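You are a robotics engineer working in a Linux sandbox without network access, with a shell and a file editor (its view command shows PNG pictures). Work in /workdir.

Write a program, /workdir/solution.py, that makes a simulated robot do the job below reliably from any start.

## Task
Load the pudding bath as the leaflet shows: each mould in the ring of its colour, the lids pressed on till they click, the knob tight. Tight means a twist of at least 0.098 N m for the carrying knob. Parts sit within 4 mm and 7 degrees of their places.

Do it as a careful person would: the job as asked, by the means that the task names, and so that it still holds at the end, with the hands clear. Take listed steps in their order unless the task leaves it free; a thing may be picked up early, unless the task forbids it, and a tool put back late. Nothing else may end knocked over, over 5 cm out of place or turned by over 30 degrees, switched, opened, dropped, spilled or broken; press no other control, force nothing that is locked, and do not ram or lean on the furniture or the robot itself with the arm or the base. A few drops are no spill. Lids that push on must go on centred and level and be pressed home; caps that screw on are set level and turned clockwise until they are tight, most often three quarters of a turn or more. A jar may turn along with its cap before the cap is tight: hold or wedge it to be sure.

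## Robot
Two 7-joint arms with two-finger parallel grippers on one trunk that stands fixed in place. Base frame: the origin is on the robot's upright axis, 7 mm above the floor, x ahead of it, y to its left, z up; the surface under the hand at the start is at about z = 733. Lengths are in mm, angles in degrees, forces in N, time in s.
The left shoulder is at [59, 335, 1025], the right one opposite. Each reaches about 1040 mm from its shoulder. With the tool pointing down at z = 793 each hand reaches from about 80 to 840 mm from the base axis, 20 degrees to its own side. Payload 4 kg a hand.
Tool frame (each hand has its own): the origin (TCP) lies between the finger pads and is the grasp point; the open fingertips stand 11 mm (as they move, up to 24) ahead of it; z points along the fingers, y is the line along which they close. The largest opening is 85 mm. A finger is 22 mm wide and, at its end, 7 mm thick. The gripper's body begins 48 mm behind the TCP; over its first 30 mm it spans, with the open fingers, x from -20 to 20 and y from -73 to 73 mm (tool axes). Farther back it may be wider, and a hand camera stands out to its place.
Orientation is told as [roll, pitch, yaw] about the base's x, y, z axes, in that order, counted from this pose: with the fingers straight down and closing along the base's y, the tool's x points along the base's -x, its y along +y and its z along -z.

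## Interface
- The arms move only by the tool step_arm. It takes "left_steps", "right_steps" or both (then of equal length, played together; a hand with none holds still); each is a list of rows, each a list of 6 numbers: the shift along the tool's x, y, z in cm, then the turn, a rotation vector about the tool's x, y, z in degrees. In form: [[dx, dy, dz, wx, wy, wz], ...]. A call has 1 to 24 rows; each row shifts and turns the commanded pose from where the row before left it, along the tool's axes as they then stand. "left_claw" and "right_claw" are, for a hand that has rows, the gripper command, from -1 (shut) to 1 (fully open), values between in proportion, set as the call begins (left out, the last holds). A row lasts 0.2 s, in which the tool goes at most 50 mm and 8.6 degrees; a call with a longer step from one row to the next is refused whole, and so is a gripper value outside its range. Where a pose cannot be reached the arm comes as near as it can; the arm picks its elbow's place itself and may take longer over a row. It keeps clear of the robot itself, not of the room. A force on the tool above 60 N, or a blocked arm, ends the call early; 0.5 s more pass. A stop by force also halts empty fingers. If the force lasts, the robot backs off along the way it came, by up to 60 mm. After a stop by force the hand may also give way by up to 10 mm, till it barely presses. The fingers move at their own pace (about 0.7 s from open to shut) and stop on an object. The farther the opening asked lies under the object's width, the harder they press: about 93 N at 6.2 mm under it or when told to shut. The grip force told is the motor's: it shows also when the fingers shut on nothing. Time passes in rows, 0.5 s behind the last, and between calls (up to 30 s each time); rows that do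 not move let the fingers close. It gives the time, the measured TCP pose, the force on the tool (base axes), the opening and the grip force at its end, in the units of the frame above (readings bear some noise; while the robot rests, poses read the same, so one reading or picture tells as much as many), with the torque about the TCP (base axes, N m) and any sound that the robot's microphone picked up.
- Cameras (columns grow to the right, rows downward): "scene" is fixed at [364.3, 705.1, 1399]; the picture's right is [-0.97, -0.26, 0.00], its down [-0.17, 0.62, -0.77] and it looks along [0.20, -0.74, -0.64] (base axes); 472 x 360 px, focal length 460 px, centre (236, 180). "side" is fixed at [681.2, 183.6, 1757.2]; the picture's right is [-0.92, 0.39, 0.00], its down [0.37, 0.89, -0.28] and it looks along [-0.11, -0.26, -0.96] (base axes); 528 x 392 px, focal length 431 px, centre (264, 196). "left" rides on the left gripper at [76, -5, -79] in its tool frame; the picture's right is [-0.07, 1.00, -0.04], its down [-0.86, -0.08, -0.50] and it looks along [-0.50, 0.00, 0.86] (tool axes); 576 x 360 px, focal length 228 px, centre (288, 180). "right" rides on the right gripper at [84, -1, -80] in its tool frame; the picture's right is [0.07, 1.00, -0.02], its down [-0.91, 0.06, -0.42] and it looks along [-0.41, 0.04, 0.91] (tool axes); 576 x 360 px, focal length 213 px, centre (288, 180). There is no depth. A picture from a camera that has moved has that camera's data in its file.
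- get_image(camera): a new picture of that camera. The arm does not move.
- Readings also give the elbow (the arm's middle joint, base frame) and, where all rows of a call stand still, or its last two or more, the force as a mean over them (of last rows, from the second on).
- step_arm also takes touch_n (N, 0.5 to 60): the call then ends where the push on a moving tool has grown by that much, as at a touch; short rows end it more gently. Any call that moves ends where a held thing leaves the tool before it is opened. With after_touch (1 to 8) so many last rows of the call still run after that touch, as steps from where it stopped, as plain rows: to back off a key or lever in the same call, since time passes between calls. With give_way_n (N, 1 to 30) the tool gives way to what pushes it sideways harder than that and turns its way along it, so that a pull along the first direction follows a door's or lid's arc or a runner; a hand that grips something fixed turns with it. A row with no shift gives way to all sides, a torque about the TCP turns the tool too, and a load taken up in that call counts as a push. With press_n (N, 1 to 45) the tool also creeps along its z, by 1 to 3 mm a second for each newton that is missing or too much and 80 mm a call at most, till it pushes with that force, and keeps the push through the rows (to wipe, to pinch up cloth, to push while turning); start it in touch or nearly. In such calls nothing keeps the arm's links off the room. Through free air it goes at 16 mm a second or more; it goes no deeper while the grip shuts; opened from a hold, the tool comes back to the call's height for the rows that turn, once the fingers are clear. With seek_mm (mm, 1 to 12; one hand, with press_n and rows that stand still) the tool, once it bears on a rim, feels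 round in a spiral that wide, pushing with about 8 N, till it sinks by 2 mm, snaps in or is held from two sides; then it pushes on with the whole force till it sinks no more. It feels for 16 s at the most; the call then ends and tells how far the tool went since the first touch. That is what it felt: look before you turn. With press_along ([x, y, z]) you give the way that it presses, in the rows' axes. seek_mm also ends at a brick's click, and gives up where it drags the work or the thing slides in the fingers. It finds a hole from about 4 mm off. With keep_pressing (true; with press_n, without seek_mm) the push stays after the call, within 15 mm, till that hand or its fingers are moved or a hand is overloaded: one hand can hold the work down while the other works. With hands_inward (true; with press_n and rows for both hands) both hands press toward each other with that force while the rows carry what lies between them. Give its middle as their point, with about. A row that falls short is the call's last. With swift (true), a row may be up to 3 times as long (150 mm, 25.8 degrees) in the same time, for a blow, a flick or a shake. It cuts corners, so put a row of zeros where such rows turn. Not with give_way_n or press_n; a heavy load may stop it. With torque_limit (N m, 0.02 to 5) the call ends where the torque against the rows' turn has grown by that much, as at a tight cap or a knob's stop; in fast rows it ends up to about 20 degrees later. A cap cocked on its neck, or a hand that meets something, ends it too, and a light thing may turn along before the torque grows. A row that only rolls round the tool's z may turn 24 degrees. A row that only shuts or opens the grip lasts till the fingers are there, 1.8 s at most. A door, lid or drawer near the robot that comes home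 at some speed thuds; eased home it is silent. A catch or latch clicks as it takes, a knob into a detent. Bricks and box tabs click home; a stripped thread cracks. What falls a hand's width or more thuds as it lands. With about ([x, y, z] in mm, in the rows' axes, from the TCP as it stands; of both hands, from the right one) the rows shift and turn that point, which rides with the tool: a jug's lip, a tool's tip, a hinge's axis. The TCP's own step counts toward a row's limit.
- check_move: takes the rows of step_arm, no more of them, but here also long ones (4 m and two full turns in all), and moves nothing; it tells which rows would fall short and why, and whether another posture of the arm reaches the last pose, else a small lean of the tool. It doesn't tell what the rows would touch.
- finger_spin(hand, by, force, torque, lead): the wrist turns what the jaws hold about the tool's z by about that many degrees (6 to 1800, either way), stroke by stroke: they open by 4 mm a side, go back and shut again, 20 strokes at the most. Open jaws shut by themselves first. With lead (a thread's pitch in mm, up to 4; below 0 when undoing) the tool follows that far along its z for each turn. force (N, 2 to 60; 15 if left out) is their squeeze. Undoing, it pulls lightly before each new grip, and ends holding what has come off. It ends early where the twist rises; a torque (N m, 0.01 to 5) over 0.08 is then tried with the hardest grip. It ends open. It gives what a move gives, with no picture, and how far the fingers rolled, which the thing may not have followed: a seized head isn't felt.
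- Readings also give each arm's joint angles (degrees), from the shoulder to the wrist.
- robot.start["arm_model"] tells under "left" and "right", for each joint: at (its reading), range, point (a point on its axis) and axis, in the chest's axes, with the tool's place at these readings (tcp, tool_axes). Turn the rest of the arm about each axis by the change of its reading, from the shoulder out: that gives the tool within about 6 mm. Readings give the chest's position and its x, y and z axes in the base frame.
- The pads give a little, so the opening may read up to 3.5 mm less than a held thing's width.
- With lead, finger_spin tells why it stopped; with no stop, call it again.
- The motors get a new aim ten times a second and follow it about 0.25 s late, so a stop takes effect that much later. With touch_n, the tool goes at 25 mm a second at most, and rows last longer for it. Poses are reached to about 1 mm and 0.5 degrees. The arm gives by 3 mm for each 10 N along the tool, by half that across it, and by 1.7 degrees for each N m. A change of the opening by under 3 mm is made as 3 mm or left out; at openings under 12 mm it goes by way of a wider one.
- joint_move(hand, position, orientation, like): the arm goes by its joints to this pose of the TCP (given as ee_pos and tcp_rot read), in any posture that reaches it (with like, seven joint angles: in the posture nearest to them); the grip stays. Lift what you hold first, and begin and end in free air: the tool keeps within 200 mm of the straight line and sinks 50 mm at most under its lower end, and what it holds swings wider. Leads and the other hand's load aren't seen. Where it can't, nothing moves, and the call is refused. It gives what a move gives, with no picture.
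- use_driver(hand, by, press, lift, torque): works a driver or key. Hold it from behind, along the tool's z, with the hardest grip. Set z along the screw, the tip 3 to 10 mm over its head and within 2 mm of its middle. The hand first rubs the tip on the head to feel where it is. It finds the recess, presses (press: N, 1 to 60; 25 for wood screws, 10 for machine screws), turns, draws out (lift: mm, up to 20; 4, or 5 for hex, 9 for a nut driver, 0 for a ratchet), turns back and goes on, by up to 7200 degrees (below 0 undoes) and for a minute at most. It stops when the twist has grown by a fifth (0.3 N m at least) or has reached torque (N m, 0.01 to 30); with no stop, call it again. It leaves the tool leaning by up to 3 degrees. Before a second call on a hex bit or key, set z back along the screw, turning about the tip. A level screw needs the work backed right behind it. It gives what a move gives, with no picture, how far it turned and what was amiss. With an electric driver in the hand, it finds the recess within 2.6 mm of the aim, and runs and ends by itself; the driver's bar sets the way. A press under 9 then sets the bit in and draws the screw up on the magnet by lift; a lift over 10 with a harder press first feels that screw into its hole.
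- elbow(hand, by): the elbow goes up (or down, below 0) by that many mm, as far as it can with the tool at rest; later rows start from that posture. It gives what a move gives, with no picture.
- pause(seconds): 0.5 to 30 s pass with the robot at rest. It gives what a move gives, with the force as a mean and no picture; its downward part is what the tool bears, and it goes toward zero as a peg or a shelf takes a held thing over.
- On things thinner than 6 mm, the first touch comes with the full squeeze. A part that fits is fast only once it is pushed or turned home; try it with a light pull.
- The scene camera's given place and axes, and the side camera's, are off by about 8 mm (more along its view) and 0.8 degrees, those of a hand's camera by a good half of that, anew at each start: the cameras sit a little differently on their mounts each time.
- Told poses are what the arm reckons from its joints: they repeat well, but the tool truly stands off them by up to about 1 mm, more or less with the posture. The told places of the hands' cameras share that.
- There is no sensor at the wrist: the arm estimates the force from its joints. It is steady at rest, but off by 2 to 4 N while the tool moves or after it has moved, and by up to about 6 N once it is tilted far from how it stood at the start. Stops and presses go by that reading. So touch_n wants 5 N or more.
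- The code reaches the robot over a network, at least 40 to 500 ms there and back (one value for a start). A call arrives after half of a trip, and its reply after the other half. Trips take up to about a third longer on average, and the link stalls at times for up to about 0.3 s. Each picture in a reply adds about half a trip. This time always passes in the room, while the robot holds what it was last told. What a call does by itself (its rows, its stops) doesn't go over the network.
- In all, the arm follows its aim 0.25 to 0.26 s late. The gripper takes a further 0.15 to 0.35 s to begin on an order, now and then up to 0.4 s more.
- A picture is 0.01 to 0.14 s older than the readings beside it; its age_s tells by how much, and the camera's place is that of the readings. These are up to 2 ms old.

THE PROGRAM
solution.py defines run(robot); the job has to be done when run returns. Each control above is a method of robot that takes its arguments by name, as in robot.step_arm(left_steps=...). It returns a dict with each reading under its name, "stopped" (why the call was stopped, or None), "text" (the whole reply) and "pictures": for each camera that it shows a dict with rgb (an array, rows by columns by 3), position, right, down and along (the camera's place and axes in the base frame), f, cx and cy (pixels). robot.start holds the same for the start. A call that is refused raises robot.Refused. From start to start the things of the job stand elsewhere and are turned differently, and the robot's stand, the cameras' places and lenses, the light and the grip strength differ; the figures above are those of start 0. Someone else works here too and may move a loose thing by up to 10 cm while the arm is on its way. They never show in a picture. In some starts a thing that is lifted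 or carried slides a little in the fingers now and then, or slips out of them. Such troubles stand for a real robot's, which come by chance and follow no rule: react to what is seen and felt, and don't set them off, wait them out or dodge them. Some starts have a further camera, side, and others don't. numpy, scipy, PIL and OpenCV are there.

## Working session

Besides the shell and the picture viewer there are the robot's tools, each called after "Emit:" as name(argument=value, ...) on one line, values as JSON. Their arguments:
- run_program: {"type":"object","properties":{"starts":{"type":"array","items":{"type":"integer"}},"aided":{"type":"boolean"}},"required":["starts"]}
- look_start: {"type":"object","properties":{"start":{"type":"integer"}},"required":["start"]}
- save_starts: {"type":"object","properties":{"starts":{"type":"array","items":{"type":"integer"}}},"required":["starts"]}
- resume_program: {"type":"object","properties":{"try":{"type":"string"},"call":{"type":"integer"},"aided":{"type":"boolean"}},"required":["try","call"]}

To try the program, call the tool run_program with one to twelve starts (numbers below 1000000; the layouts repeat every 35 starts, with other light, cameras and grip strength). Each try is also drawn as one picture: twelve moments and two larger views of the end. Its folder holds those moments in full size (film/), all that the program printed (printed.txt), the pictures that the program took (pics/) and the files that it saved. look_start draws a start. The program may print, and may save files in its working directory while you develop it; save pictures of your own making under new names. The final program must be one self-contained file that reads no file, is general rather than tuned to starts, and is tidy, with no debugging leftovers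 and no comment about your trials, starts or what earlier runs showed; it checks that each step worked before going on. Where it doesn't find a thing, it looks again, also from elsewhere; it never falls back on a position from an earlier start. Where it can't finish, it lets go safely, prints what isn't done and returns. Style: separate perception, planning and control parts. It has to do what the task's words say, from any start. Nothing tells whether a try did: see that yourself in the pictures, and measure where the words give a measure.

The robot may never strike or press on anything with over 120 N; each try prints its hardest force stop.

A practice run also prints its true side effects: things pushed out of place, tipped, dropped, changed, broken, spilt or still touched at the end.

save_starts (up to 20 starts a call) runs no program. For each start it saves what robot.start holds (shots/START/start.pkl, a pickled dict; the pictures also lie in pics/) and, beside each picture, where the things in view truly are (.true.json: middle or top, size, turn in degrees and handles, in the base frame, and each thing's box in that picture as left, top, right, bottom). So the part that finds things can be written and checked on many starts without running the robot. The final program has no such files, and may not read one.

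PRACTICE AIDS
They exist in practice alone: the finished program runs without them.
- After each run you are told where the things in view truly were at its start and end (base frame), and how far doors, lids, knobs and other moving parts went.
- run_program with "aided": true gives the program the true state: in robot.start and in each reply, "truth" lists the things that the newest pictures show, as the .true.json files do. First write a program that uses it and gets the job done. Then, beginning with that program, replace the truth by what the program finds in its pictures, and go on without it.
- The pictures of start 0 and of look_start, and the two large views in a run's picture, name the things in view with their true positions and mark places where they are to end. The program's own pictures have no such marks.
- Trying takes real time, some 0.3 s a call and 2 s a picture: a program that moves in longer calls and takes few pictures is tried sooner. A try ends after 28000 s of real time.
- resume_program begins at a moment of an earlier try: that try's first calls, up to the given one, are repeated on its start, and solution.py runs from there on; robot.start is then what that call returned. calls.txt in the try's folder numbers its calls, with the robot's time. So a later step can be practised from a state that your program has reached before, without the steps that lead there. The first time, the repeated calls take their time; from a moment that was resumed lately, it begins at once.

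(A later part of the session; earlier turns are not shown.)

```bash
cd /workdir/dev && cat p3_planning.py
```

```text
# ======================================================================================
# Planning
# ======================================================================================

UPPER_ARM, FOREARM, WRIST_BEHIND, ARM_REACH = 422.0, 314.5, 309.5, 722.0
HEADINGS = np.arange(-130.0, 131.0, 10.0)  # what the wrist allows, counted from straight away from the shoulder
TILTS = (0.0, 5.0, 10.0, 15.0, 20.0, 24.0, 28.0)
STEEP_TILTS = np.arange(-35.0, 56.0, 10.0)
CAMERA = np.array([80.0, 0.0, -80.0])  # in the tool frame
BODY_BOXES = [((-42, 42), (-42, 42), (-130, -66)), ((42, 102), (-22, 22), (-125, -62)), ((-62, -42), (-22, 22), (-130, -78)),
              ((-45, 45), (-45, 45), (-190, -160))]
CLUTTER_HEIGHT = 100.0
PASSING = 12.0  # the room left beside and over things in passing
NARROW = 14.0  # the opening of an idle hand


class Hold(NamedTuple):
    """How a kind of part is held, in nominal measures over its foot."""
    width: float
    height: float  # where the tool's axis crosses the part's
    lowest: float  # how far down the fingers reach
    squeeze: float  # how far under the width the jaws are driven
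    margin: float  # how much wider the jaws are as they come down
    entry: float  # how deep it goes into or over its base


HOLDS = {
    "rack": Hold(2 * POST_RADIUS, 60.0, 43.0, 20.0, 22.0, PAN_TOP - PAN_FLOOR),
    "mould": Hold(2 * MOULD_RADIUS - 0.5, MOULD_TOP - 2, MOULD_TOP - 16, 3.0, 16.0, PLATE_TOP - MOULD_SEAT),
    "lid": Hold(2 * STEM_RADIUS, 19.5, LID_DECK + 2.5, 20.0, 18.0, MOULD_TOP - LID_SEAT),
    "knob": Hold(2 * KNOB_RADIUS + 1, 19.0, KNOB_COLLAR, 6.0, 16.0, STUD_TOP - POST_TOP - THREAD_LENGTH),
}
# Parts that lie on their side or upside down are taken across their bodies: (width, height).
SIDE_HOLDS = {"mould": (49.5, 32.0), "lid": (2 * LID_RADIUS, LID_DECK / 2), "knob": (2 * KNOB_RADIUS + 1, 17.0)}


class Transfer(NamedTuple):
    hand: str
    tilt: float
    pick_heading: float
    place_heading: float
    cost: float


class Righting(NamedTuple):
    hand: str
    width: float
    pick: Pose
    place: Pose
    cost: float


def width_of(thing):
    return HOLDS[thing.kind].width * thing.scale


def pose_on(point, lowest, gap, heading, tilt):
    """The pose whose axis runs through the point and whose fingers reach down to the height `lowest`."""
    pose, lean = Pose(point, heading, tilt), np.radians(tilt)
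    beyond = (point[2] - lowest - 11.0 * np.sin(lean)) / np.cos(lean)
    return pose.shifted(pose.axes[:, 2] * (beyond - fingertip(gap)))


def grasp_pose(thing, heading, tilt):
    hold = HOLDS[thing.kind]
    return pose_on(thing.at(hold.height * UP), thing.at(hold.lowest * UP)[2], width_of(thing), heading, tilt)


def poke_pose(point, heading, tilt):
    """The pose in which the shut fingers touch the point: with their flat ends or, tilted, with their lower edge."""
    pose = Pose(point, heading, tilt)
    return pose.shifted(-pose.axes @ [-10.5 if tilt else 0.0, 0.0, fingertip(0.0)])


def setting_pose(pose, load, goal, heading):
    """The pose that brings the load, as it lies in the hand at `pose`, upright to its goal."""
    upright = load.axes[:, 2] @ pose.axes
    if load.kind == "rack":
        heading += wrap(pose.heading + goal.yaw - load.yaw - heading)
    setting = Pose(goal.foot, heading, float(np.degrees(np.arctan2(upright[0], -upright[2]))))
    return setting.shifted(setting.axes @ ((pose.tcp - load.foot) @ pose.axes))


def wrist_of(hand, pose):
    """Where the wrist is, counted from the shoulder."""
    return pose.tcp - WRIST_BEHIND * pose.axes[:, 2] - shoulder(hand)


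def reaches(hand, *poses):
    return all(np.linalg.norm(wrist_of(hand, pose)) < ARM_REACH for pose in poses)


def bends_well(hand, pose):
    """Whether, with the elbow up, the wrist is bent downward, within its range and not close to the shoulder."""
    wrist = wrist_of(hand, pose)
    span, out = np.linalg.norm(wrist), toward(bearing(wrist))
    if span > ARM_REACH or wrist @ out < 270:
        return False
    slope = np.arcsin(wrist[2] / span) - np.arccos((span ** 2 + FOREARM ** 2 - UPPER_ARM ** 2) / (2 * span * FOREARM))
    forearm, under = np.cos(slope) * out + np.sin(slope) * UP, np.sin(slope) * out - np.cos(slope) * UP
    return pose.axes[:, 2] @ under > 0.15 and pose.axes[:, 2] @ forearm > -0.3


def drawn_in(hand, pose):
    """The pose, brought toward the shoulder until the arm reaches it."""
    while not reaches(hand, pose):
        pose = pose.shifted(-4.0 * toward(outward(hand, pose.tcp)))
    return pose


def hand_points(gap):
    """Points on the hand and its camera, in the tool frame."""
    def spread(low, high):
        return np.linspace(low, high, int(abs(high - low) / 9) + 2)

    return np.concatenate([np.stack(np.meshgrid(spread(*x), spread(*y), z), axis=-1).reshape(-1, 3)
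                           for x, y, z in finger_boxes(gap) + BODY_BOXES])


def underside(thing):
    """Points that cover a thing as seen from below."""
    if thing.kind == "rack":
        length, width, _ = BOXES["rack"][0]
        return thing.at([(x, y, 0) for x in np.linspace(-length, length, 25) for y in np.linspace(-width, width, 5)])
    return thing.at(np.concatenate([circle(max(r0, r1), z, 16) for z0, z1, r0, r1 in CONES[thing.kind] for z in (z0, z1)]))


def pose_costs(scene, hand, poses, gap, things, lift):
    """What speaks against each pose: nearness to things and clutter, a wound wrist. Infinite if it cannot be taken."""
    costs = np.full(len(poses), np.inf)
    able = [i for i, pose in enumerate(poses) if reaches(hand, pose, pose.shifted(lift * UP))]
    if able:
        shape = hand_points(gap)
        points = np.stack([poses[i].tcp + shape @ poses[i].axes.T for i in able])
        room = clearance(points, [thing for thing in things if apart(thing.foot, poses[0].tcp) < 300])
        over_clutter = np.maximum(10 - scene.clutter.distance_of(points).min(axis=1), 0)
        wound = np.array([abs(poses[i].heading - outward(hand, poses[i].tcp)) for i in able])
        costs[able] = np.where((room > 1.5) & (wound < 140),
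                               (np.maximum(13 - room, 0) / 4) ** 2 + over_clutter / 15 + wound / 200, np.inf)
    return costs


def plan_transfer(scene, thing, goal):
    """The best way for one hand to take the thing and set it down as `goal` stands; None if there is none."""
    plans, others = [], scene.things(thing, thing.on, goal.on if thing.kind != "mould" else None)
    for hand, tilt in itertools.product(SIDE, TILTS):
        picks = outward(hand, thing.foot) + HEADINGS
        pick_costs = pose_costs(scene, hand, [grasp_pose(thing, heading, tilt) for heading in picks],
                                width_of(thing) + HOLDS[thing.kind].margin, others, scene.table + 105 - thing.foot[2])
        pick_costs += (toward(picks + 90) @ thing.axes[:, 2] / 0.1) ** 2
        if not np.isfinite(pick_costs).any():
            continue
        turn = wrap(goal.yaw - thing.yaw)
        keeps_turn = thing.kind == "rack"
        for places in (picks + turn, picks + turn - 360 * np.sign(turn)) if keeps_turn else (outward(hand, goal.foot) + HEADINGS,):
            place_costs = pose_costs(scene, hand, [grasp_pose(goal, heading, tilt) for heading in places],
                                     width_of(thing) + 10, others, 60.0)
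            costs = pick_costs[:, None] + place_costs + np.abs(picks[:, None] - places) / 300 + tilt / 7
            if keeps_turn:
                costs[~np.eye(len(picks), dtype=bool)] = np.inf
            i, j = np.unravel_index(costs.argmin(), costs.shape)
            stretch = (apart(shoulder(hand), thing.foot) + apart(shoulder(hand), goal.foot)) / 400
            plans.append(Transfer(hand, tilt, picks[i], places[j], costs[i, j] + stretch))
    return min((plan for plan in plans if np.isfinite(plan.cost)), key=lambda plan: plan.cost, default=None)


def first_transfer(scene, thing, goals):
    """The plan for the first of the goals to which the thing can be brought, and that goal."""
    for goal in goals:
        plan = plan_transfer(scene, thing, goal)
        if plan:
            return plan, goal
    raise Trouble(f"no hand can move the {thing.name}")


def plan_reach(scene, thing, pose_for, gap):
    """The best hand and pose, out of pose_for(heading, tilt), for working on a thing where it stands."""
    options = []
    for hand, tilt in itertools.product(SIDE, TILTS):
        poses = [pose_for(heading, tilt) for heading in outward(hand, thing.foot) + HEADINGS]
        costs = pose_costs(scene, hand, poses, gap, scene.things(thing, thing.on), 20.0)
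        options.append((costs.min() + tilt / 4 + apart(shoulder(hand), thing.foot) / 400, hand, poses[costs.argmin()]))
    cost, hand, pose = min(options, key=lambda option: option[0])
    if not np.isfinite(cost):
        raise Trouble(f"no hand can get at the {thing.name}")
    return hand, pose


def plan_strokes(knob):
    """The hand and tilt that turn the knob best, and the headings between which a stroke runs."""
    hand = min(SIDE, key=lambda hand: apart(shoulder(hand), knob.foot))
    middle = outward(hand, knob.foot)

    def half_stroke(tilt):
        return max(itertools.takewhile(lambda swing: reaches(hand, grasp_pose(knob, middle + swing, tilt)),
                                       HEADINGS[HEADINGS >= 0]), default=0.0)

    tilt = max(TILTS, key=lambda tilt: half_stroke(tilt) - 2 * tilt)
    if half_stroke(tilt) < 20:
        raise Trouble("no hand can turn the knob")
    return hand, tilt, middle + half_stroke(tilt), middle - half_stroke(tilt)


def free_spots(scene, part):
    """The part as it would stand on free places that both hands reach, the nearest first."""
    spots = Grid(((400, -300), (640, 300)), 10.0).points.reshape(-1, 3) + scene.table * UP
    room = np.minimum(clearance(spots[:, None], scene.things(part)), scene.clutter.distance_of(spots))
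    chosen = []
    for spot in spots[np.argsort(-room)][:np.sum(room > 55)]:
        if all(apart(spot, shoulder(hand)) < 680 for hand in SIDE) and all(apart(spot, other) > 70 for other in chosen):
            chosen.append(spot)
    return [replace(part, foot=spot, axes=np.eye(3), on=None) for spot in sorted(chosen, key=lambda spot: apart(spot, part.foot))]


def plan_righting(scene, part):
    """The best way to take a part that is astray and to set it on a free spot, as near upright as the wrist allows."""
    hold, others, plans = HOLDS[part.kind], scene.things(part), []
    width, height = np.array(SIDE_HOLDS[part.kind] if part.lean > 60 else hold[:2]) * part.scale
    askew = 31.0 if part.kind == "lid" else 56.0

    def across(point, heading, tilt):
        pose, lean = Pose(point, heading, tilt), np.radians(tilt)
        lowest = point[2] - 9.0 * np.cos(lean) - 11.0 * abs(np.sin(lean))
        return pose.shifted(pose.axes[:, 2] * (9.0 - fingertip(width)) + max(scene.table + 3 - lowest, 0) * UP)

    def pick_pose(heading, tilt):
        if part.lean > 60:
            return across(part.foot + height * part.axes[:, 2], heading, tilt)
        upright, pose = grasp_pose(replace(part, axes=np.eye(3)), heading, tilt - part.slant(heading)), Pose(part.foot, heading, tilt)
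        return pose.shifted(pose.axes @ ((upright.tcp - part.foot) @ upright.axes))

    def rated(hand, poses, gap):
        poses = [pose for pose in poses if bends_well(hand, pose)]
        return poses, pose_costs(scene, hand, poses, gap, others, 60.0) + [(pose.tilt / 40 - 0.25) ** 2 for pose in poses]

    for hand in SIDE:
        headings = [heading for heading in outward(hand, part.foot) + HEADINGS[2:-2]
                    if abs(part.axes[:, 2] @ toward(heading + 90)) < (0.09 if part.lean > 30 else 0.2)]
        picks, pick_costs = rated(hand, [pick_pose(heading, tilt) for heading in headings for tilt in STEEP_TILTS
                                         if part.lean > 60 or abs(tilt - part.slant(heading)) < askew], width + 16)
        for spot in free_spots(scene, part)[:5] if picks else ():
            places, place_costs = rated(hand, [across(spot.foot + 25 * UP, heading, tilt) for tilt in STEEP_TILTS
                                               for heading in outward(hand, spot.foot) + HEADINGS[4:-4:3]], width + 10)
            for (pick, pick_cost), (place, place_cost) in itertools.product(zip(picks, pick_costs), zip(places, place_costs)):
                lean = abs(wrap(part.slant(pick.heading) + place.tilt - pick.tilt))
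                cost = pick_cost + place_cost + lean / 4 + abs(place.heading - pick.heading) / 300
                plans.append(Righting(hand, width, pick, place, cost + apart(spot.foot, part.foot) / 400))
    if not any(np.isfinite(plan.cost) for plan in plans):
        raise Trouble(f"no hand can get at the fallen {part.name}")
    return min(plans, key=lambda plan: plan.cost)


def passing_height(scene, way, points, load=None):
    """The lowest TCP height at which points that ride with the tool pass over everything along the way."""
    poses = [a.blend(b, share).at_height(0.0) for a, b in zip(way, way[1:])
             for share in np.linspace(0, 1, int(max(apart(a.tcp, b.tcp) / 12, apart(a[1:], b[1:]) / 6)) + 2)]
    swept = np.concatenate([pose.tcp + points @ pose.axes.T for pose in poses])
    ground = np.full(len(swept), scene.table + 1.3 * CLUTTER_HEIGHT)
    if scene.clutter:
        ground = scene.table + CLUTTER_HEIGHT * (scene.clutter.distance_of(swept) < PASSING)
    for thing in scene.things(load):
        for beside, top in columns(swept, thing):
            ground = np.where(beside < PASSING, np.maximum(ground, top), ground)
    return float((ground - swept[:, 2]).max() + PASSING)


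def route(scene, hand, start, goal, gap, load=None):
    """Poses that lead from start to goal over whatever lies between. A rack is turned only over its goal."""
    points, way = hand_points(gap), [start, goal]
    if load:
        points = np.concatenate([points, (underside(load) - start.tcp) @ start.axes])
        if load.kind == "rack" and abs(goal.heading - start.heading) > 40:
            way.insert(1, goal._replace(heading=start.heading))
    height = passing_height(scene, way, points, load)
    if not load:
        height = max(height, scene.table + 110)
    way = [pose.at_height(max(height, pose.tcp[2])) for pose in way]
    return [drawn_in(hand, a.blend(b, share)) for a, b in zip(way, way[1:]) for share in np.linspace(0, 1, 9)] + [goal]


def viewpoint(hand, target, heading, tilt, height, beyond):
    """The pose that holds the camera `height` over the target and `beyond` past it, or the nearest in reach."""
    pose = Pose(target + height * UP + beyond * toward(heading), heading, tilt)
    return drawn_in(hand, pose.shifted(-pose.axes @ CAMERA))


def close_viewpoint(scene, hand, target, heading, tilt, gap, hanging=0.0):
    """A low viewpoint nearly straight over the target, with room for a load that hangs so far under the fingers."""
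    pose = viewpoint(hand, target, heading, tilt, 175.0, 30.0 - tilt)
    under = circle(LID_RADIUS + 5, fingertip(gap) + hanging, 16)
    height = passing_height(scene, [pose, pose], np.concatenate([hand_points(gap), under]))
    return drawn_in(hand, pose.at_height(max(pose.tcp[2], height)))


def survey_viewpoints(hand, table, round_number):
    """High viewpoints over this hand's half of the bench; they differ from round to round."""
    shift = 35.0 * toward(120.0 * round_number) * bool(round_number)
    stations = [(440, 110, 8), (580, 100, 22), (720, 90, 26), (720, 310, 26), (610, 350, 20), (490, 300, 0)]
    return [viewpoint(hand, [x, y * SIDE[hand] - 30.0, table] + shift, 0.0, tilt, 325.0 + tilt, 0.0) for x, y, tilt in stations]


def inspection_viewpoints(hand, point):
    """Viewpoints that show a point from four sides."""
    middle, far = outward(hand, point), apart(shoulder(hand), point) > 560
    stations = [(-120, 22, 200, -10), (0, 28, 210, -85), (120, 22, 200, -10), (0, 0, 215, 80)] if far else [
        (-120, 0, 200, 30), (0, 0, 220, 15), (120, 0, 200, 30), (0, 0, 200, 100)]
    return [viewpoint(hand, point + aside * toward(middle + 90), middle, *rest) for aside, *rest in stations]


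def calibration_viewpoints(hand, rack, heading):
    """Viewpoints from all round the rack, beginning at the end that is nearer to the present heading."""
    middle = outward(hand, rack.foot)
    stations = [(0, -130, 0, 215, 70), (0, -65, 14, 230, 30), (-150, 0, 28, 300, -40), (0, 0, 28, 200, 0),
                (150, 0, 28, 300, -40), (0, 65, 14, 230, 30), (0, 130, 0, 215, 70)]
    poses = [viewpoint(hand, rack.at(PLATE_TOP * UP) + aside * toward(middle + 90), middle + swing, *rest)
             for aside, swing, *rest in stations]
    return poses if heading < middle else poses[::-1]


def overview(hand, thing):
    """The viewpoint that shows the whole of the pan or the rack from above."""
    return viewpoint(hand, thing.at(PAN_TOP * UP), thing.yaw % 180 - 90, 26.0, 240.0, 0.0)


def rest_pose(hand, table):
    return Pose(np.array([400.0, 400.0 * SIDE[hand], table + 250.0]), 0.0, 0.0)
```

```bash
cd /workdir/dev && cat p4_control.py
```

```text
# ======================================================================================
# Control
# ======================================================================================

STILL = [0.0] * 6
ROW_SHIFT, ROW_TURN, CALL_ROWS = 42.0, 8.0, 20
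EASY_POSTURE = [0.0, 20.0, 0.0, 110.0, 0.0, 50.0, 0.0]
TOUCH = 6.0


class Link:
    """The robot's calls; keeps the newest readings and all the sounds heard."""

    def __init__(self, robot):
        self.robot, self.readings, self.sounds = robot, dict(robot.start), []

    def call(self, name, **arguments):
        try:
            reply = getattr(self.robot, name)(**arguments)
        except self.robot.Refused as refusal:
            raise Trouble(f"the robot refused a call ({refusal})") from refusal
        self.readings.update(reply)
        self.sounds += [line for line in reply["text"].splitlines() if line.startswith("heard")]
        return reply

    def clicks(self):
        return sum("snap" in sound or "click" in sound for sound in self.sounds)


class Arm:
    """One arm with its gripper."""

    def __init__(self, link, hand):
        self.link, self.hand = link, hand
        self._heading = outward(hand, self.tcp) - SIDE[hand] * self._reading("joint angles")[6]

    def _reading(self, name):
        return np.array(self.link.readings[f"{self.hand}_{name}"], float)

    @property
    def tcp(self):
        return self._reading("ee_pos")

    @property
    def axes(self):
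        return Rotation.from_euler("xyz", self._reading("tcp_rot"), degrees=True).as_matrix() @ np.diag([-1.0, 1.0, -1.0])

    @property
    def pose(self):
        """The present pose, with the heading counted on through all the turns that the wrist has made."""
        camera_side = self.axes[:, 0]
        heading = self._heading + wrap(bearing(camera_side) - self._heading)
        return Pose(self.tcp, heading, float(np.degrees(np.arcsin(camera_side[2]))))

    @property
    def twisted(self):
        """Whether the shoulder or the wrist has swung through to its other side, where it has little room left."""
        joints = self._reading("joint angles")
        return max(abs(joints[0]), abs(joints[4])) > 110

    @property
    def gap(self):
        return float(np.clip(self._reading("finger_gap"), 0.0, 85.0))

    @property
    def force(self):
        return self._reading("ft_force")

    @property
    def twist(self):
        """The torque on the tool about the upright axis; it grows against a clockwise turn."""
        return float(self._reading("moment")[2])

    def grips(self, width):
        """Whether the fingers press on something about that wide."""
        return self._reading("grasp_force") > 3.0 and -4.5 < self.gap - width < 3.0

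    def picture(self):
        return self.link.call("get_image", camera=self.hand)["pictures"][self.hand]

    def _send(self, rows, gap=None, **options):
        """Plays the rows. Returns whether they were cut short."""
        if gap is not None:
            options[f"{self.hand}_claw"] = float(np.clip(gap / 42.5 - 1, -1, 1))
        for part in np.array_split(np.array(rows, float), -(-len(rows) // CALL_ROWS)):
            stopped = self.link.call("step_arm", **{f"{self.hand}_steps": part.tolist()}, **options)["stopped"]
            self._heading = self.pose.heading
            if stopped:
                return True
        return False

    def untwist(self):
        """Takes an easy posture with the tool where it is."""
        self.link.call("joint_move", hand=self.hand, position=self.tcp.tolist(),
                       orientation=self._reading("tcp_rot").tolist(), like=EASY_POSTURE)

    def follow(self, poses, gap=None, pace=1.0, **options):
        """Goes through the poses, easing in and out. Returns whether it was stopped on the way."""
        way = [self.pose, *poses]
        spans = [max(np.linalg.norm(b.tcp - a.tcp) / ROW_SHIFT, np.hypot(b.heading - a.heading, b.tilt - a.tilt) / ROW_TURN)
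                 for a, b in zip(way, way[1:])]
        marks = np.cumsum([0.0, *spans]) / pace + 1e-6 * np.arange(len(way))
        speeds = [1.0] if marks[-1] < 0.3 else [0.5, *[1.0] * int(marks[-1]), 0.5]
        tcp, axes, rows = self.tcp, self.axes, []
        for place in np.interp(np.cumsum(speeds) / sum(speeds) * marks[-1], marks, np.arange(len(way))):
            leg = min(int(place), len(way) - 2)
            pose = way[leg].blend(way[leg + 1], place - leg)
            turn = Rotation.from_matrix(axes.T @ pose.axes).as_rotvec(degrees=True)
            turn *= min(1.0, 8.5 / (np.linalg.norm(turn) + 1e-9))
            rows.append([*(pose.tcp - tcp) @ axes / 10, *turn])
            tcp, axes = pose.tcp, axes @ turned(turn)
        return self._send(rows + [STILL], gap, **options)

    def shift(self, shift, turn=0.0):
        """One short step from the commanded pose, along the base's axes and about the upright one."""
        return self._send([[*np.asarray(shift) @ self.axes / 10, *turn * UP @ self.axes], STILL, STILL])

    def set_gap(self, gap):
        self._send([STILL, STILL], gap)

    def descend(self, tcp, stages):
        """Feels its way down, taking out its error at each of these heights over tcp. Returns whether it met something.

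        A touch counts once it is felt twice running, as the joints' friction can feign one.
        """
        return any(all(self.follow([self.pose._replace(tcp=tcp + height * UP)], pace=0.08, touch_n=TOUCH) for _ in range(2))
                   for height in stages)

    def press(self, most, done):
        """Pushes straight down, harder step by step, until done() or the force `most`; then lets up."""
        rest, gone, home = self.force, np.zeros(3), False
        while not home and (self.force - rest)[2] < most and gone[2] > -most:
            home = done()
            sideways = (self.force - rest) * [1, 1, 0]
            step = np.clip(0.2 * sideways, -1.0, 1.0) - 3.0 * UP
            gone += step
            if self.shift(step):
                return
        self.shift(-gone)


class Hand(Arm):
    """An arm with its camera and its load, moving about the scene."""

    def __init__(self, link, hand, scene):
        super().__init__(link, hand)
        self.scene, self.eye, self.other = scene, Eye(), None
        self.load = self._width = self._lie = self._source = None

    def _send(self, rows, gap=None, **options):
        stopped = super()._send(rows, gap, **options)
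        if self.load:
            load, (foot, axes) = self.load, self._lie
            load.foot, load.axes = self.tcp + self.axes @ foot, self.axes @ axes
            if not self.grips(self._width):
                self.load = None
                self.scene.lose(load)
                raise Trouble(f"the {load.name} slipped out of the fingers")
        return stopped

    def _note_lie(self, seen):
        self._lie = (seen.foot - self.tcp) @ self.axes, self.axes.T @ seen.axes
        self.scene.move(self.load, replace(seen, on=self))

    def _travel(self, pose, gap):
        way = route(self.scene, self.hand, self.pose, pose, self.gap if gap is None else gap, self.load)
        if self.follow(way, gap, pace=0.6 if self.load else 1.0) or np.linalg.norm(self.tcp - pose.tcp) > 12:
            raise Trouble(f"the {self.hand} hand was stopped on its way")

    def park(self):
        rest = rest_pose(self.hand, self.scene.table)
        if apart(self.tcp, rest.tcp) > 20:
            self._travel(rest, NARROW)
        if self.twisted:
            self.untwist()

    def go(self, pose, gap=None):
        self.other.park()
        self._travel(pose, gap)

    def look(self, pose=None):
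        """A view from that pose, or from where the hand is."""
        if pose:
            self.go(pose, None if self.load else NARROW)
        picture = self.picture()
        return View(self.eye, picture, self.tcp, self.axes, self.gap)

    def look_down_on(self, point, heading, tilt):
        hanging = HOLDS[self.load.kind].lowest * self.load.scale if self.load else 0.0
        return self.look(close_viewpoint(self.scene, self.hand, point, heading, tilt, self.gap, hanging))

    def hover(self, part, heading, tilt):
        """Opens the fingers over the part, clear of anything that may have been put next to it."""
        pose, gap = grasp_pose(part, heading, tilt), width_of(part) + HOLDS[part.kind].margin
        self.go(pose.at_height(max(part.top, self.scene.table + MOULD_TOP * part.scale) + 14 + fingertip(gap)), gap)

    def close_on(self, part, pose, width):
        """Comes down round the part from over it and shuts the fingers on it."""
        if self.descend(pose.tcp, (self.tcp[2] - pose.tcp[2] - 8, 6, 0)):
            self.shift(2.5 * UP)
            if self.tcp[2] > pose.tcp[2] + 5:
                raise Trouble(f"the fingers met something over the {part.name}")
        self.set_gap(width - HOLDS[part.kind].squeeze)
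        if not self.grips(width):
            self.set_gap(width + 10)
            raise Trouble(f"the fingers did not get hold of the {part.name}")

    def take(self, part, pose, width):
        self.close_on(part, pose, width)
        self.load, self._width, self._source = part, width, self.pose
        across = self.axes[:, 1]
        squared = part.moved(0.0, np.degrees(part.axes[:, 2] @ across) * np.cross(across, part.axes[:, 2]))
        self._note_lie(squared.moved(across * ((self.tcp - part.foot) @ across)))

    def watch_load(self):
        """Looks whether the load has slid in the fingers, and notes how it lies now."""
        load = self.load
        seen = measure_held(load, self.look(), self.axes)
        if seen and (load.kind == "rack" or np.linalg.norm(seen.foot - load.foot) > 2.5 or seen.lean > 2.5):
            self._note_lie(seen)

    def set_down(self, goal, heading):
        """Lowers the load to its goal until it bears. Returns how far over the goal it stopped."""
        over = (HOLDS[goal.kind].entry * goal.scale if goal.on else 0.0) + 6.0
        self.go(setting_pose(self.pose, self.load, goal, heading).shifted((over + 13) * UP))
        self.watch_load()
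        self.follow([setting_pose(self.pose, self.load, goal, heading).shifted((over + 8) * UP)])
        if not self.descend(self.tcp + goal.foot - self.load.foot, (over + 3, over - 2, -8)):
            raise Trouble(f"the {goal.name} found nothing to rest on")
        return self.load.foot[2] - goal.foot[2]

    def let_go(self, part):
        """Opens the fingers and lifts them clear of the part."""
        self.load = None
        self.set_gap(self.gap + 10)
        self.follow([self.pose.at_height(part.top + 14 + fingertip(0.0))], pace=0.4)

    def leave(self, place):
        """Lets go of the load, which stands at that place."""
        part = self.load
        self.scene.move(part, place)
        self.let_go(part)

    def lay_down(self, pose):
        """Lowers the load toward that pose until it bears, and leaves it to settle as it will."""
        part = self.load
        self.go(pose.shifted(30 * UP))
        self.descend(pose.tcp, (15, -25))
        self.let_go(part)
        self.scene.lose(part)

    def free(self):
        """Puts back what the hand carries, or lets go of what it has hold of."""
        if self.load:
            self.lay_down(self._source)
        elif self.gap > 5 and self.grips(self.gap):
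            self.set_gap(self.gap + 10)

    def swing(self, knob, heading, sink=0.0, **options):
        """Goes round the knob's axis to that heading, sinking by so much. Returns whether it was stopped."""
        start = self.pose
        shares = np.linspace(0, 1, int(abs(heading - start.heading) / 15) + 2)[1:]
        return self.follow([grasp_pose(knob, start.heading + share * (heading - start.heading), start.tilt)
                            .shifted(-share * sink * UP) for share in shares], **options)

    def regrip(self, knob, heading, gap):
        self.set_gap(width_of(knob) + 10)
        self.swing(knob, heading)
        self.set_gap(gap)

    def wring(self, twist, most):
        """Turns clockwise by single degrees, `most` at the most. Returns whether the twist rose that high."""
        rest = self.twist
        for _ in range(most):
            self.shift(np.zeros(3), -1.0)
            if self.twist - rest > twist:
                return True
        return False
```

```bash
cd /workdir/dev && cat p5_job.py; cat x_job.py dbg.py x_drop2_tail.py ed.py
```

```text
# ======================================================================================
# Job
# ======================================================================================

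TRIES = 8
TIGHT = 0.4  # N m; well over what is asked, since the arm only estimates it
HARDEST_PRESS = 48.0
SQUARE = 2.0  # how far a ring may be off its place in the pan


class Job:
    """The leaflet's steps. Each one raises Trouble unless it has seen, felt or heard that it worked."""

    def __init__(self, robot):
        self.link, self.scene = Link(robot), Scene()
        self.hands = {name: Hand(self.link, name, self.scene) for name in SIDE}
        self.hands["left"].other, self.hands["right"].other = self.hands["right"], self.hands["left"]
        self.surveys = 0
        self.finished = set()  # the lids that have clicked, the knob once tight, the rack once square

    # ---- Looking

    def ready(self, name):
        """That hand, with its camera calibrated and the scene's heights as it sees them."""
        hand, scene = self.hands[name], self.scene
        if hand.twisted:
            hand.park()
        if not hand.eye.calibrated:
            views = [hand.look(pose) for pose in calibration_viewpoints(name, scene.rack, hand.pose.heading)]
            rack = calibrate(hand.eye, scene.rack, views, scene.things(), sized=hand.other.eye.calibrated)
            scene.level(hand.eye.table)
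            scene.move(scene.rack, rack)
            scene.rack.scale = rack.scale
        scene.level(hand.eye.table)
        return hand

    def nearer_hand(self, thing):
        return self.ready(min(SIDE, key=lambda name: apart(shoulder(name), thing.foot)))

    def measure(self, thing, view):
        """Notes where the view shows the thing. Returns how far that is from where it was expected."""
        things = self.scene.things()
        seen = measure(thing, view, things, 110.0 if thing.kind == "pan" else 24.0)
        if seen is None:
            if not any(other.on is thing for other in things):
                self.scene.lose(thing)
            raise Trouble(f"the {thing.name} is not where it should be")
        off = apart(seen.foot, thing.foot)
        self.scene.move(thing, seen)
        return off

    def look_at_bath(self):
        """Measures the pan, and the rack if that is in it."""
        pan, rack = self.scene.pan, self.scene.rack
        hand = self.nearer_hand(rack)
        view = hand.look(overview(hand.hand, pan))
        self.measure(pan, view)
        if rack.on is pan:
            self.measure(rack, view)

    def find_bath(self, views):
        """Finds the empty rack and the pan. A rack that has been in the hand may lie askew."""
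        scene, rack = self.scene, find_rack(views, self.scene.table)
        if rack is None:
            raise Trouble("the rack is not to be seen")
        true_views = [view for view in views if view.eye.calibrated and view.shows(rack.foot)]
        scene.rack = replace(rack, scale=scene.scale) if scene.rack else rack
        if len(true_views) > 1:
            scene.rack = fit(scene.rack, true_views, ANY_WAY, reaches=(14.0, 9.0, 5.0, 2.5, 1.5))[0]
        else:
            self.nearer_hand(rack)
        scene.pan = find_pan(views, scene.table, scene.scale) or scene.pan
        if scene.pan is None:
            raise Trouble("the pan is not to be seen")

    def inspect(self, part, point):
        """Looks for a missing part about that point, from several sides. Returns whether it is there."""
        scene = self.scene
        for _ in range(2):
            hand = self.ready(min(SIDE, key=lambda name: abs(apart(shoulder(name), point) - 580)))
            views = [hand.look(pose) for pose in inspection_viewpoints(hand.hand, np.append(point[:2], scene.table + 30))]
            found = find_fallen(part.moved(point - part.middle), views, scene.table, scene.things(), Grid.about(point, 130.0), 0.62)
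            if not found:
                break
            if apart(found[0].middle, point) < 45:
                scene.regain(part, found[0])
                return True
            point = found[0].middle
        return False

    def survey(self):
        """Looks over the whole bench with both hands and finds what is on it."""
        scene = self.scene
        views = [hand.look(pose) for name, hand in self.hands.items()
                 for pose in survey_viewpoints(name, scene.table, self.surveys)]
        self.surveys += 1
        if not (scene.rack and scene.rack.on):
            self.find_bath(views)
        if scene.rack.on or clearance(underside(scene.rack) * [1, 1, 0], [scene.pan]) > 0:
            self.look_at_bath()
        scene.take_stock(views)
        for part in list(scene.missing):
            guesses = find_fallen(part, views, scene.table, scene.things(), Grid(cell=3.0), 0.5)
            points = [guess.middle for guess in guesses if scene.clutter.distance_of(guess.middle) > 0]
            any(self.inspect(part, point) for point in [*points[:3], part.middle])
        if not scene.missing:
            scene.clutter = Clutter(views, scene.table, scene.things())

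    # ---- Handling

    def approach(self, part, goals):
        """Brings the best hand over the part, following the part if it has been moved.

        Returns the plan for the first of the goals that can be reached, and that goal.
        """
        scene = self.scene
        for _ in range(TRIES):
            plan, goal = first_transfer(scene, part, goals)
            hand = self.ready(plan.hand)
            hand.hover(part, plan.pick_heading, plan.tilt)
            view, expected = hand.look(), part.foot
            if part.on or part is scene.rack:
                shifts = {part: self.measure(part, view)}
            else:
                shifts = scene.refresh(view, expected)
            if part not in shifts:
                view = hand.look(viewpoint(plan.hand, expected, plan.pick_heading, 20.0, 280.0, 0.0))
                if part not in scene.refresh(view, expected):
                    scene.lose(part)
                    break
            elif shifts[part] < 8 and max(shifts.values()) < 20:
                return plan, goal
        raise Trouble(f"the {part.name} is not where it was")

    def pick(self, part, goals):
        """Takes the part for the first of the goals that can be reached. Returns the hand, its plan and that goal."""
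        plan, goal = self.approach(part, goals)
        hand = self.hands[plan.hand]
        hand.take(part, grasp_pose(part, plan.pick_heading, plan.tilt), width_of(part))
        return hand, plan, goal

    def fetch(self, name, base):
        """Takes such a part with a hand that can set it on the base, by way of the table's middle if need be."""
        scene = self.scene
        if not scene.loose(name):
            raise Trouble(f"no {name} is to be seen")
        part = min(scene.loose(name), key=lambda part: apart(part.foot, base.foot))
        for _ in range(2):
            hand, plan, goal = self.pick(part, [seated(part, base), *free_spots(scene, part)])
            if goal.on:
                return hand, plan
            hand.set_down(goal, plan.place_heading)
            hand.leave(goal)
        raise Trouble(f"no hand can bring the {part.name} to its place")

    def bring(self, name, base, slack):
        """Fetches such a part and sets it on the base, where it may stop `slack` short of its seat."""
        scene = self.scene
        hand, plan = self.fetch(name, base)
        part = hand.load

        def look_at_seat():
            seat = np.append(seated(part, base).foot[:2], scene.rack.at(MOULD_TOP * UP)[2])
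            return hand.look_down_on(seat, plan.place_heading, plan.tilt)

        for _ in range(3):
            self.measure(base, look_at_seat())
            if hand.set_down(seated(part, base), plan.place_heading) < slack:
                break
        else:
            raise Trouble(f"the {part.name} does not go onto the {base.name}")
        hand.leave(seated(part, base))
        if not any(sits(part, look(), scene.things()) for look in (hand.look, look_at_seat)):
            scene.lose(part)
            raise Trouble(f"the {part.name} does not sit on the {base.name}")
        return part

    def stand_up(self, part):
        """Brings a part that is astray to stand on the table; one that lies upside down takes more than one turn."""
        for _ in range(3):
            plan = plan_righting(self.scene, part)
            hand = self.ready(plan.hand)
            hand.go(plan.pick.shifted(55 * UP), plan.width + 16)
            hand.take(part, plan.pick, plan.width)
            hand.lay_down(plan.place)
            if not self.inspect(part, part.middle):
                break
            if not part.astray:
                return
        raise Trouble(f"the {part.name} did not come to stand")

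    def nudge(self, lid, shift):
        """Takes a closed mould by its lid and draws it, with its end of the rack, along that shift."""
        place = lid.moved(shift)
        name, pose = plan_reach(self.scene, lid, lambda *angles: grasp_pose(lid, *angles), width_of(lid) + HOLDS["lid"].margin)
        hand = self.ready(name)
        hand.hover(lid, pose.heading, pose.tilt)
        hand.take(lid, pose, width_of(lid))
        for _ in range(2):
            hand.follow([hand.pose.shifted((place.foot - lid.foot) * [1, 1, 0])])
        hand.leave(place.moved(-shift))

    # ---- Steps

    def seat_rack(self):
        """Sets the rack into the pan, with the red ring on the left if a hand can turn it so."""
        scene, rack, pan = self.scene, self.scene.rack, self.scene.pan
        for _ in range(2):
            goals = [replace(seated(rack, pan), axes=turned((pan.yaw % 180 - turn) * UP)) for turn in (180, 0)]
            if rack.on and (rack.yaw < 0 or not plan_transfer(scene, rack, goals[0])):
                break
            hand, plan, goal = self.pick(rack, goals)
            if not any(hand.set_down(goal, plan.place_heading) < 8 for _ in range(3)):
                raise Trouble("the rack does not go into the pan")
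            hand.leave(goal)
        for name in SIDE:
            self.ready(name)
        self.look_at_bath()

    def seat_mould(self, colour):
        self.bring(f"{colour} mould", self.scene.rack, 5.0)

    def close_mould(self, mould):
        """Lays a lid on the mould, where it centres itself, and presses it till it clicks."""
        scene, clicks = self.scene, self.link.clicks()

        def clicked():
            return self.link.clicks() > clicks

        lid = scene.borne(mould, "lid") or self.bring("lid", mould, 9.0)
        name, pose = plan_reach(scene, lid, lambda *angles: poke_pose(lid.at(LID_TOP * UP), *angles), 0.0)
        hand = self.ready(name)
        for _ in range(2):
            hand.go(pose.shifted(14 * UP), 0.0)
            if hand.descend(pose.tcp, (8, -8)):
                hand.press(HARDEST_PRESS, clicked)
            hand.follow([pose.shifted(20 * UP)], pace=0.4)
            if clicked():
                self.finished.add(lid)
                return
        scene.lose(lid)
        raise Trouble(f"the lid of the {mould.name} did not click")

    def set_knob(self):
        self.bring("knob", self.scene.rack, 2.0)

    def tighten_knob(self):
        """Runs the knob down stroke by stroke in a light grip, then twists it tight in a firm one."""
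        scene = self.scene
        knob = scene.borne(scene.rack, "knob")
        name, tilt, first, last = plan_strokes(knob)
        hand, width = self.ready(name), width_of(knob)
        seat, middle = scene.rack.at(POST_TOP * UP)[2], (first + last) / 2
        hand.hover(knob, middle, tilt)
        self.measure(knob, hand.look())
        hand.close_on(knob, grasp_pose(knob, middle, tilt), width)
        knob.foot = np.append(scene.pan.foot[:2], knob.foot[2])
        tight = False
        for _ in range(int(2.5 * 360 * THREAD_LENGTH / THREAD_PITCH / (first - last))):
            hand.regrip(knob, first, width - 3)
            stopped = hand.swing(knob, last, THREAD_PITCH * (first - last) / 360, torque_limit=TIGHT)
            knob.foot[2] = max(knob.foot[2] - THREAD_PITCH * (first - hand.pose.heading) / 360, seat)
            if stopped or knob.foot[2] <= seat:
                hand.regrip(knob, middle, 0.0)
                tight = hand.wring(TIGHT, 14)
                if tight:
                    break
        hand.let_go(knob)
        seen, _ = fit(knob, [hand.look()], ANY_WAY[[2]], reaches=(6.0, 3.0, 1.5))
        if not tight or seen.foot[2] > seat + 4:
            raise Trouble("the knob has not come down tight")
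        self.finished.add(knob)

    def square_rack(self):
        """Checks the loaded bath, and draws the rack back to the pan's middle where the knob has turned it."""
        scene, rack, pan = self.scene, self.scene.rack, self.scene.pan
        for _ in range(6):
            self.look_at_bath()
            ideal = seated(rack, pan).moved(0.0, 180 * np.round(wrap(rack.yaw - pan.yaw) / 180) * UP)
            shifts = {colour: (ideal.at([x, 0, 0]) - rack.at([x, 0, 0])) * [1, 1, 0] for colour, x in RING_AT.items()}
            colour = max(shifts, key=lambda colour: np.linalg.norm(shifts[colour]))
            if np.linalg.norm(shifts[colour]) < SQUARE:
                self.finished.add(rack)
                return
            self.nudge(scene.borne(scene.borne(rack, f"{colour} mould"), "lid"), shifts[colour])
        raise Trouble("the rack is not square in the pan")

    # ---- The whole

    def steps_left(self):
        """The steps that are not done, in the leaflet's order, each as (words, action)."""
        scene, rack = self.scene, self.scene.rack
        moulds, knob = {colour: scene.borne(rack, f"{colour} mould") for colour in RING_AT}, scene.borne(rack, "knob")
        steps = [("rack into the pan", self.seat_rack, rack and rack.on),
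                 *((f"{colour} mould into its ring", partial(self.seat_mould, colour), mould) for colour, mould in moulds.items()),
                 *((f"lid onto the {colour} mould", partial(self.close_mould, mould), scene.borne(mould, "lid") in self.finished)
                   for colour, mould in moulds.items()),
                 ("knob onto the post", self.set_knob, knob),
                 ("knob tight", self.tighten_knob, knob in self.finished),
                 ("rack square in the pan", self.square_rack, rack in self.finished)]
        return [(words, action) for words, action, done in steps if not done]

    def get_bearings(self):
        """Frees the hands, looks round anew and stands up what has fallen."""
        for hand in self.hands.values():
            hand.free()
        self.survey()
        for part in sorted(self.scene.loose(), key=lambda part: -part.top):
            if part.astray:
                self.stand_up(part)

    def withdraw(self):
        for action, hand in itertools.product((Hand.free, Hand.park), self.hands.values()):
            try:
                action(hand)
            except Trouble as trouble:
                print(f"Mishap: {trouble}.")

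    def run(self):
        mishaps, in_doubt = Counter(), True
        while (steps := self.steps_left()) and mishaps[steps[0][0]] < TRIES:
            words, action = steps[0]
            try:
                (self.get_bearings if in_doubt else action)()
                in_doubt = False
            except Trouble as trouble:
                print(f"Mishap: {trouble}.")
                mishaps[words] += 1
                in_doubt = True
        self.withdraw()
        steps = self.steps_left()
        print("Not done: " + "; ".join(words for words, _ in steps) + "." if steps else "The pudding bath is loaded.")


def run(robot):
    Job(robot).run()
for _n in ['survey','seat_rack','seat_mould','close_mould','set_knob','tighten_knob','square_rack','nudge','approach','inspect','stand_up']: _wrap(Job,_n,tag=True)
for _n in ['set_down']: _wrap(Hand,_n,lambda r,*a:f'{r:.1f}',tag=True)
def _tt(t,sc):
    n=_short(t['name']).split();return Thing(n[-1],np.r_[t['centre'][:2],sc.table],sc.scale,colour=n[0] if len(n)>1 else '')
_rf=Scene.refresh
def _refresh(s,v,about):
    r=_rf(s,v,about)
    for p in s.loose():
        t=TRUE(p)
        if p not in r and apart(p.foot,about)<1 and t and apart(t['centre'],about)<10 and t['tilt']<5:
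            LOG('!! MISS',p.name,len(_REC)-1);r[p]=0.;p.foot=_tt(t,s).foot
    return r
Scene.refresh=_refresh
_wrap(None,'measure',lambda r,t,*a:CMP(r) if r else '!! NONE '+CMP(t))
_wrap(Job,'survey',lambda r,s:''.join('\n      '+CMP(t) for t in s.scene.things()))
_wrap(Job,'approach',lambda r,s,p,g:f'{r[0]} {CMP(p)}')
_wrap(None,'measure_held',lambda r,l,*a:CMP(l)+' SEEN '+(CMP(r).split('yaw',1)[1] if r else '!! NONE'))
_wrap(Hand,'look_down_on',tag=True)
_wrap(None,'calibrate',lambda r,e,*a:f'{CMP(r)} s {r.scale:.4f} {e.offset.round(2)}')
_wrap(Scene,'refresh',lambda r,*a:{p.name:round(d,1) for p,d in r.items()})
_wrap(None,'find_fallen',lambda r,*a:[CMP(t) for t in r[:3]])
_wrap(None,'plan_righting',lambda r,s,p:f'!! RIGHT {p.name} {p.lean:.0f} {r.hand[0]} h{r.pick.heading:.0f} t{r.pick.tilt:.0f} > h{r.place.heading:.0f} t{r.place.tilt:.0f} c{r.cost:.0f}')
_wrap(None,'sits',lambda r,t,*a:('' if r else '!! NOSIT ')+CMP(t))
_wrap(Arm,'untwist',lambda r,a:'!! UNTWIST '+str(a._reading('joint angles').round()))
_run=run
def run(robot):
    t0=_time.process_time()
    try:_run(robot)
    except Exception as e:
        LOG(_tb.format_exc());print('EXC',repr(e),_ST['n'])
    finally:
        _finish();print('calls',_ST['n'],'pics',len(_REC),'cpu',round(_time.process_time()-t0))

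# ---------------------------------------------------------------- DEV ONLY
import pickle as _pk, traceback as _tb, time as _time
_log=open('log.txt','w'); _REC=[]; _ST={'truth':{}, 'tag':'', 'n':0, 't':0,'last':[]}
def LOG(*a):
    _log.write(' '.join(str(np.round(x,1).tolist()) if isinstance(x,np.ndarray) else (f'{x:.2f}' if isinstance(x,float) else str(x)) for x in a)+'\n');_log.flush()
def _short(n):
    return {'black iron pan':'pan','mould rack':'rack','mould lid':'lid','carrying knob':'knob'}.get(n,n.replace(' pudding mould',' mould'))
def TRUE(th):
    c=[t for t in _ST['last'] if _short(t['name'])==th.name]
    return min(c,key=lambda t:apart(t['centre'],th.foot)) if c else None
def CMP(th):
    t=TRUE(th); s=f"{th.name} {np.round(th.foot,1).tolist()} yaw {th.yaw:.1f} lean {th.lean:.1f}"
    if t: s+=f" | err {np.round(th.foot-np.r_[t['centre'][:2],t['foot_top_z'][0]],1).tolist()} tyaw {t['yaw']:.0f} ttilt {t['tilt']}"
    return s
_call=Link.call
def _c(self,name,**a):
    r=_call(self,name,**a);_ST['n']+=1;_ST['t']=r.get('t',_ST['t'])
    extra=[x[:110] for x in r['text'].split('\n') if x and not x.startswith(('left_','right_','chest','t:')) and 'joints allow' not in x and 'pics/' not in x and '.png' not in x]
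    if name=='get_image':
        h=a['camera'];p=r['pictures'][h];_ST['last']=r.get('truth') or []
        _REC.append(dict(n=_ST['n'],hand=h,pic={k:v for k,v in p.items() if k!='rgb'},png=cv2.imencode('.png',p['rgb'])[1],tag=_ST['tag'],truth=r.get('truth'),
            rd={k:v for k,v in self.readings.items() if k.startswith(('left_','right_'))}))
        LOG(f"   #{_ST['n']} pic {len(_REC)-1} {h}",[x for x in extra if 'heard' in x] or '')
    else:
        h='left' if 'left_steps' in a or a.get('hand')=='left' else 'right'
        o={k:v for k,v in a.items() if 'steps' not in k and 'claw' not in k and k!='press_along'}
        P=Arm(self,h).pose
        LOG(f"   #{_ST['n']} t{r['t']:.0f} {h[0]} x{len(a.get(h+'_steps',[]))}",P.tcp,f"h{P.heading:.1f} t{P.tilt:.1f} F",r[h+'_ft_force'],'Mz',r[h+'_moment'][2],'gap',r[h+'_finger_gap'],r[h+'_grasp_force'],o or '',extra or '')
    return r
Link.call=_c
def _wrap(owner,name,show=None,tag=False):
    f=getattr(owner,name) if owner else globals()[name]
    def g(*a,**k):
        if tag:
            old=_ST['tag'];_ST['tag']=(old+'/' if old else '')+name+''.join(':'+(x.name if isinstance(x,Thing) else x) for x in a[1:] if isinstance(x,(Thing,str)))
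            LOG('>>',_ST['tag'])
        try: r=f(*a,**k)
        except Trouble as e:
            if not getattr(e,'_l',0): LOG('!! TROUBLE',name,e);e._l=1
            raise
        finally:
            if tag:_ST['tag']=old
        if show: LOG('  =',name,show(r,*a))
        return r
    if owner: setattr(owner,name,g)
    else: globals()[name]=g
def _finish():
    _pk.dump(_REC,open('rec.pkl','wb'))
_pick=Job.pick;_D={}
def _p(job,part,goals):
    hand,plan,goal=r=_pick(job,part,goals);sc=job.scene
    if not _D:
        _D['rng']=rng=np.random.default_rng(int(abs(job.link.robot.start['left_ee_pos'][0])*10)+SEED)
        _D['when']={int(rng.integers(1,5)),int(rng.integers(5,9)),9}|({0} if rng.random()<RACKP else set());_D['n']=0
    rng=_D['rng'];k=sum(isinstance(p.on,Thing) for p in sc.things())
    if k in _D['when'] and goal.on:
        _D['when'].remove(k)
        if part.kind=='rack':
            pose=grasp_pose(part,plan.pick_heading,plan.tilt);pose=pose.shifted((goal.foot-part.foot)*rng.uniform(.5,1)+50*UP)
        elif rng.random()<.35:
            p=goal.foot+(part.foot-goal.foot)/apart(part.foot,goal.foot)*rng.uniform(15,70);p[2]=sc.table+120
            pose=Pose(p,plan.place_heading,plan.tilt)
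        else:
            p=part.foot+(goal.foot-part.foot)*.2;p[2]=sc.table+(105 if part.kind=='mould' else 85)
            pose=hand.pose._replace(tcp=p)
            for t in (rng.uniform(30,45),-30):
                if bends_well(hand.hand,pose._replace(tilt=plan.tilt+t)): pose=pose._replace(tilt=min(plan.tilt+t,55));break
        pts=np.concatenate([hand_points(hand.gap),(underside(part)-hand.tcp)@hand.axes])
        pose=drawn_in(hand.hand,pose.at_height(max(pose.tcp[2],passing_height(sc,[pose,pose],pts,part))))
        hand.go(pose);LOG('!! DROP',part.name);hand.set_gap(hand.gap+14)
    return r
Job.pick=_p
def sub(f,*pairs):
    s=open(f).read()
    for a,b in zip(pairs[::2],pairs[1::2]):
        if isinstance(a,tuple):
            i=s.index(a[0]);j=s.index(a[1],i+1) if a[1] else len(s);s=s[:i]+b+s[j:]
        else:
            assert s.count(a)==1,(f,s.count(a),a);s=s.replace(a,b)
    open(f,'w').write(s)
P1,P2,P3,P4,P5='p1_common.py','p2_perception.py','p3_planning.py','p4_control.py','p5_job.py'
```

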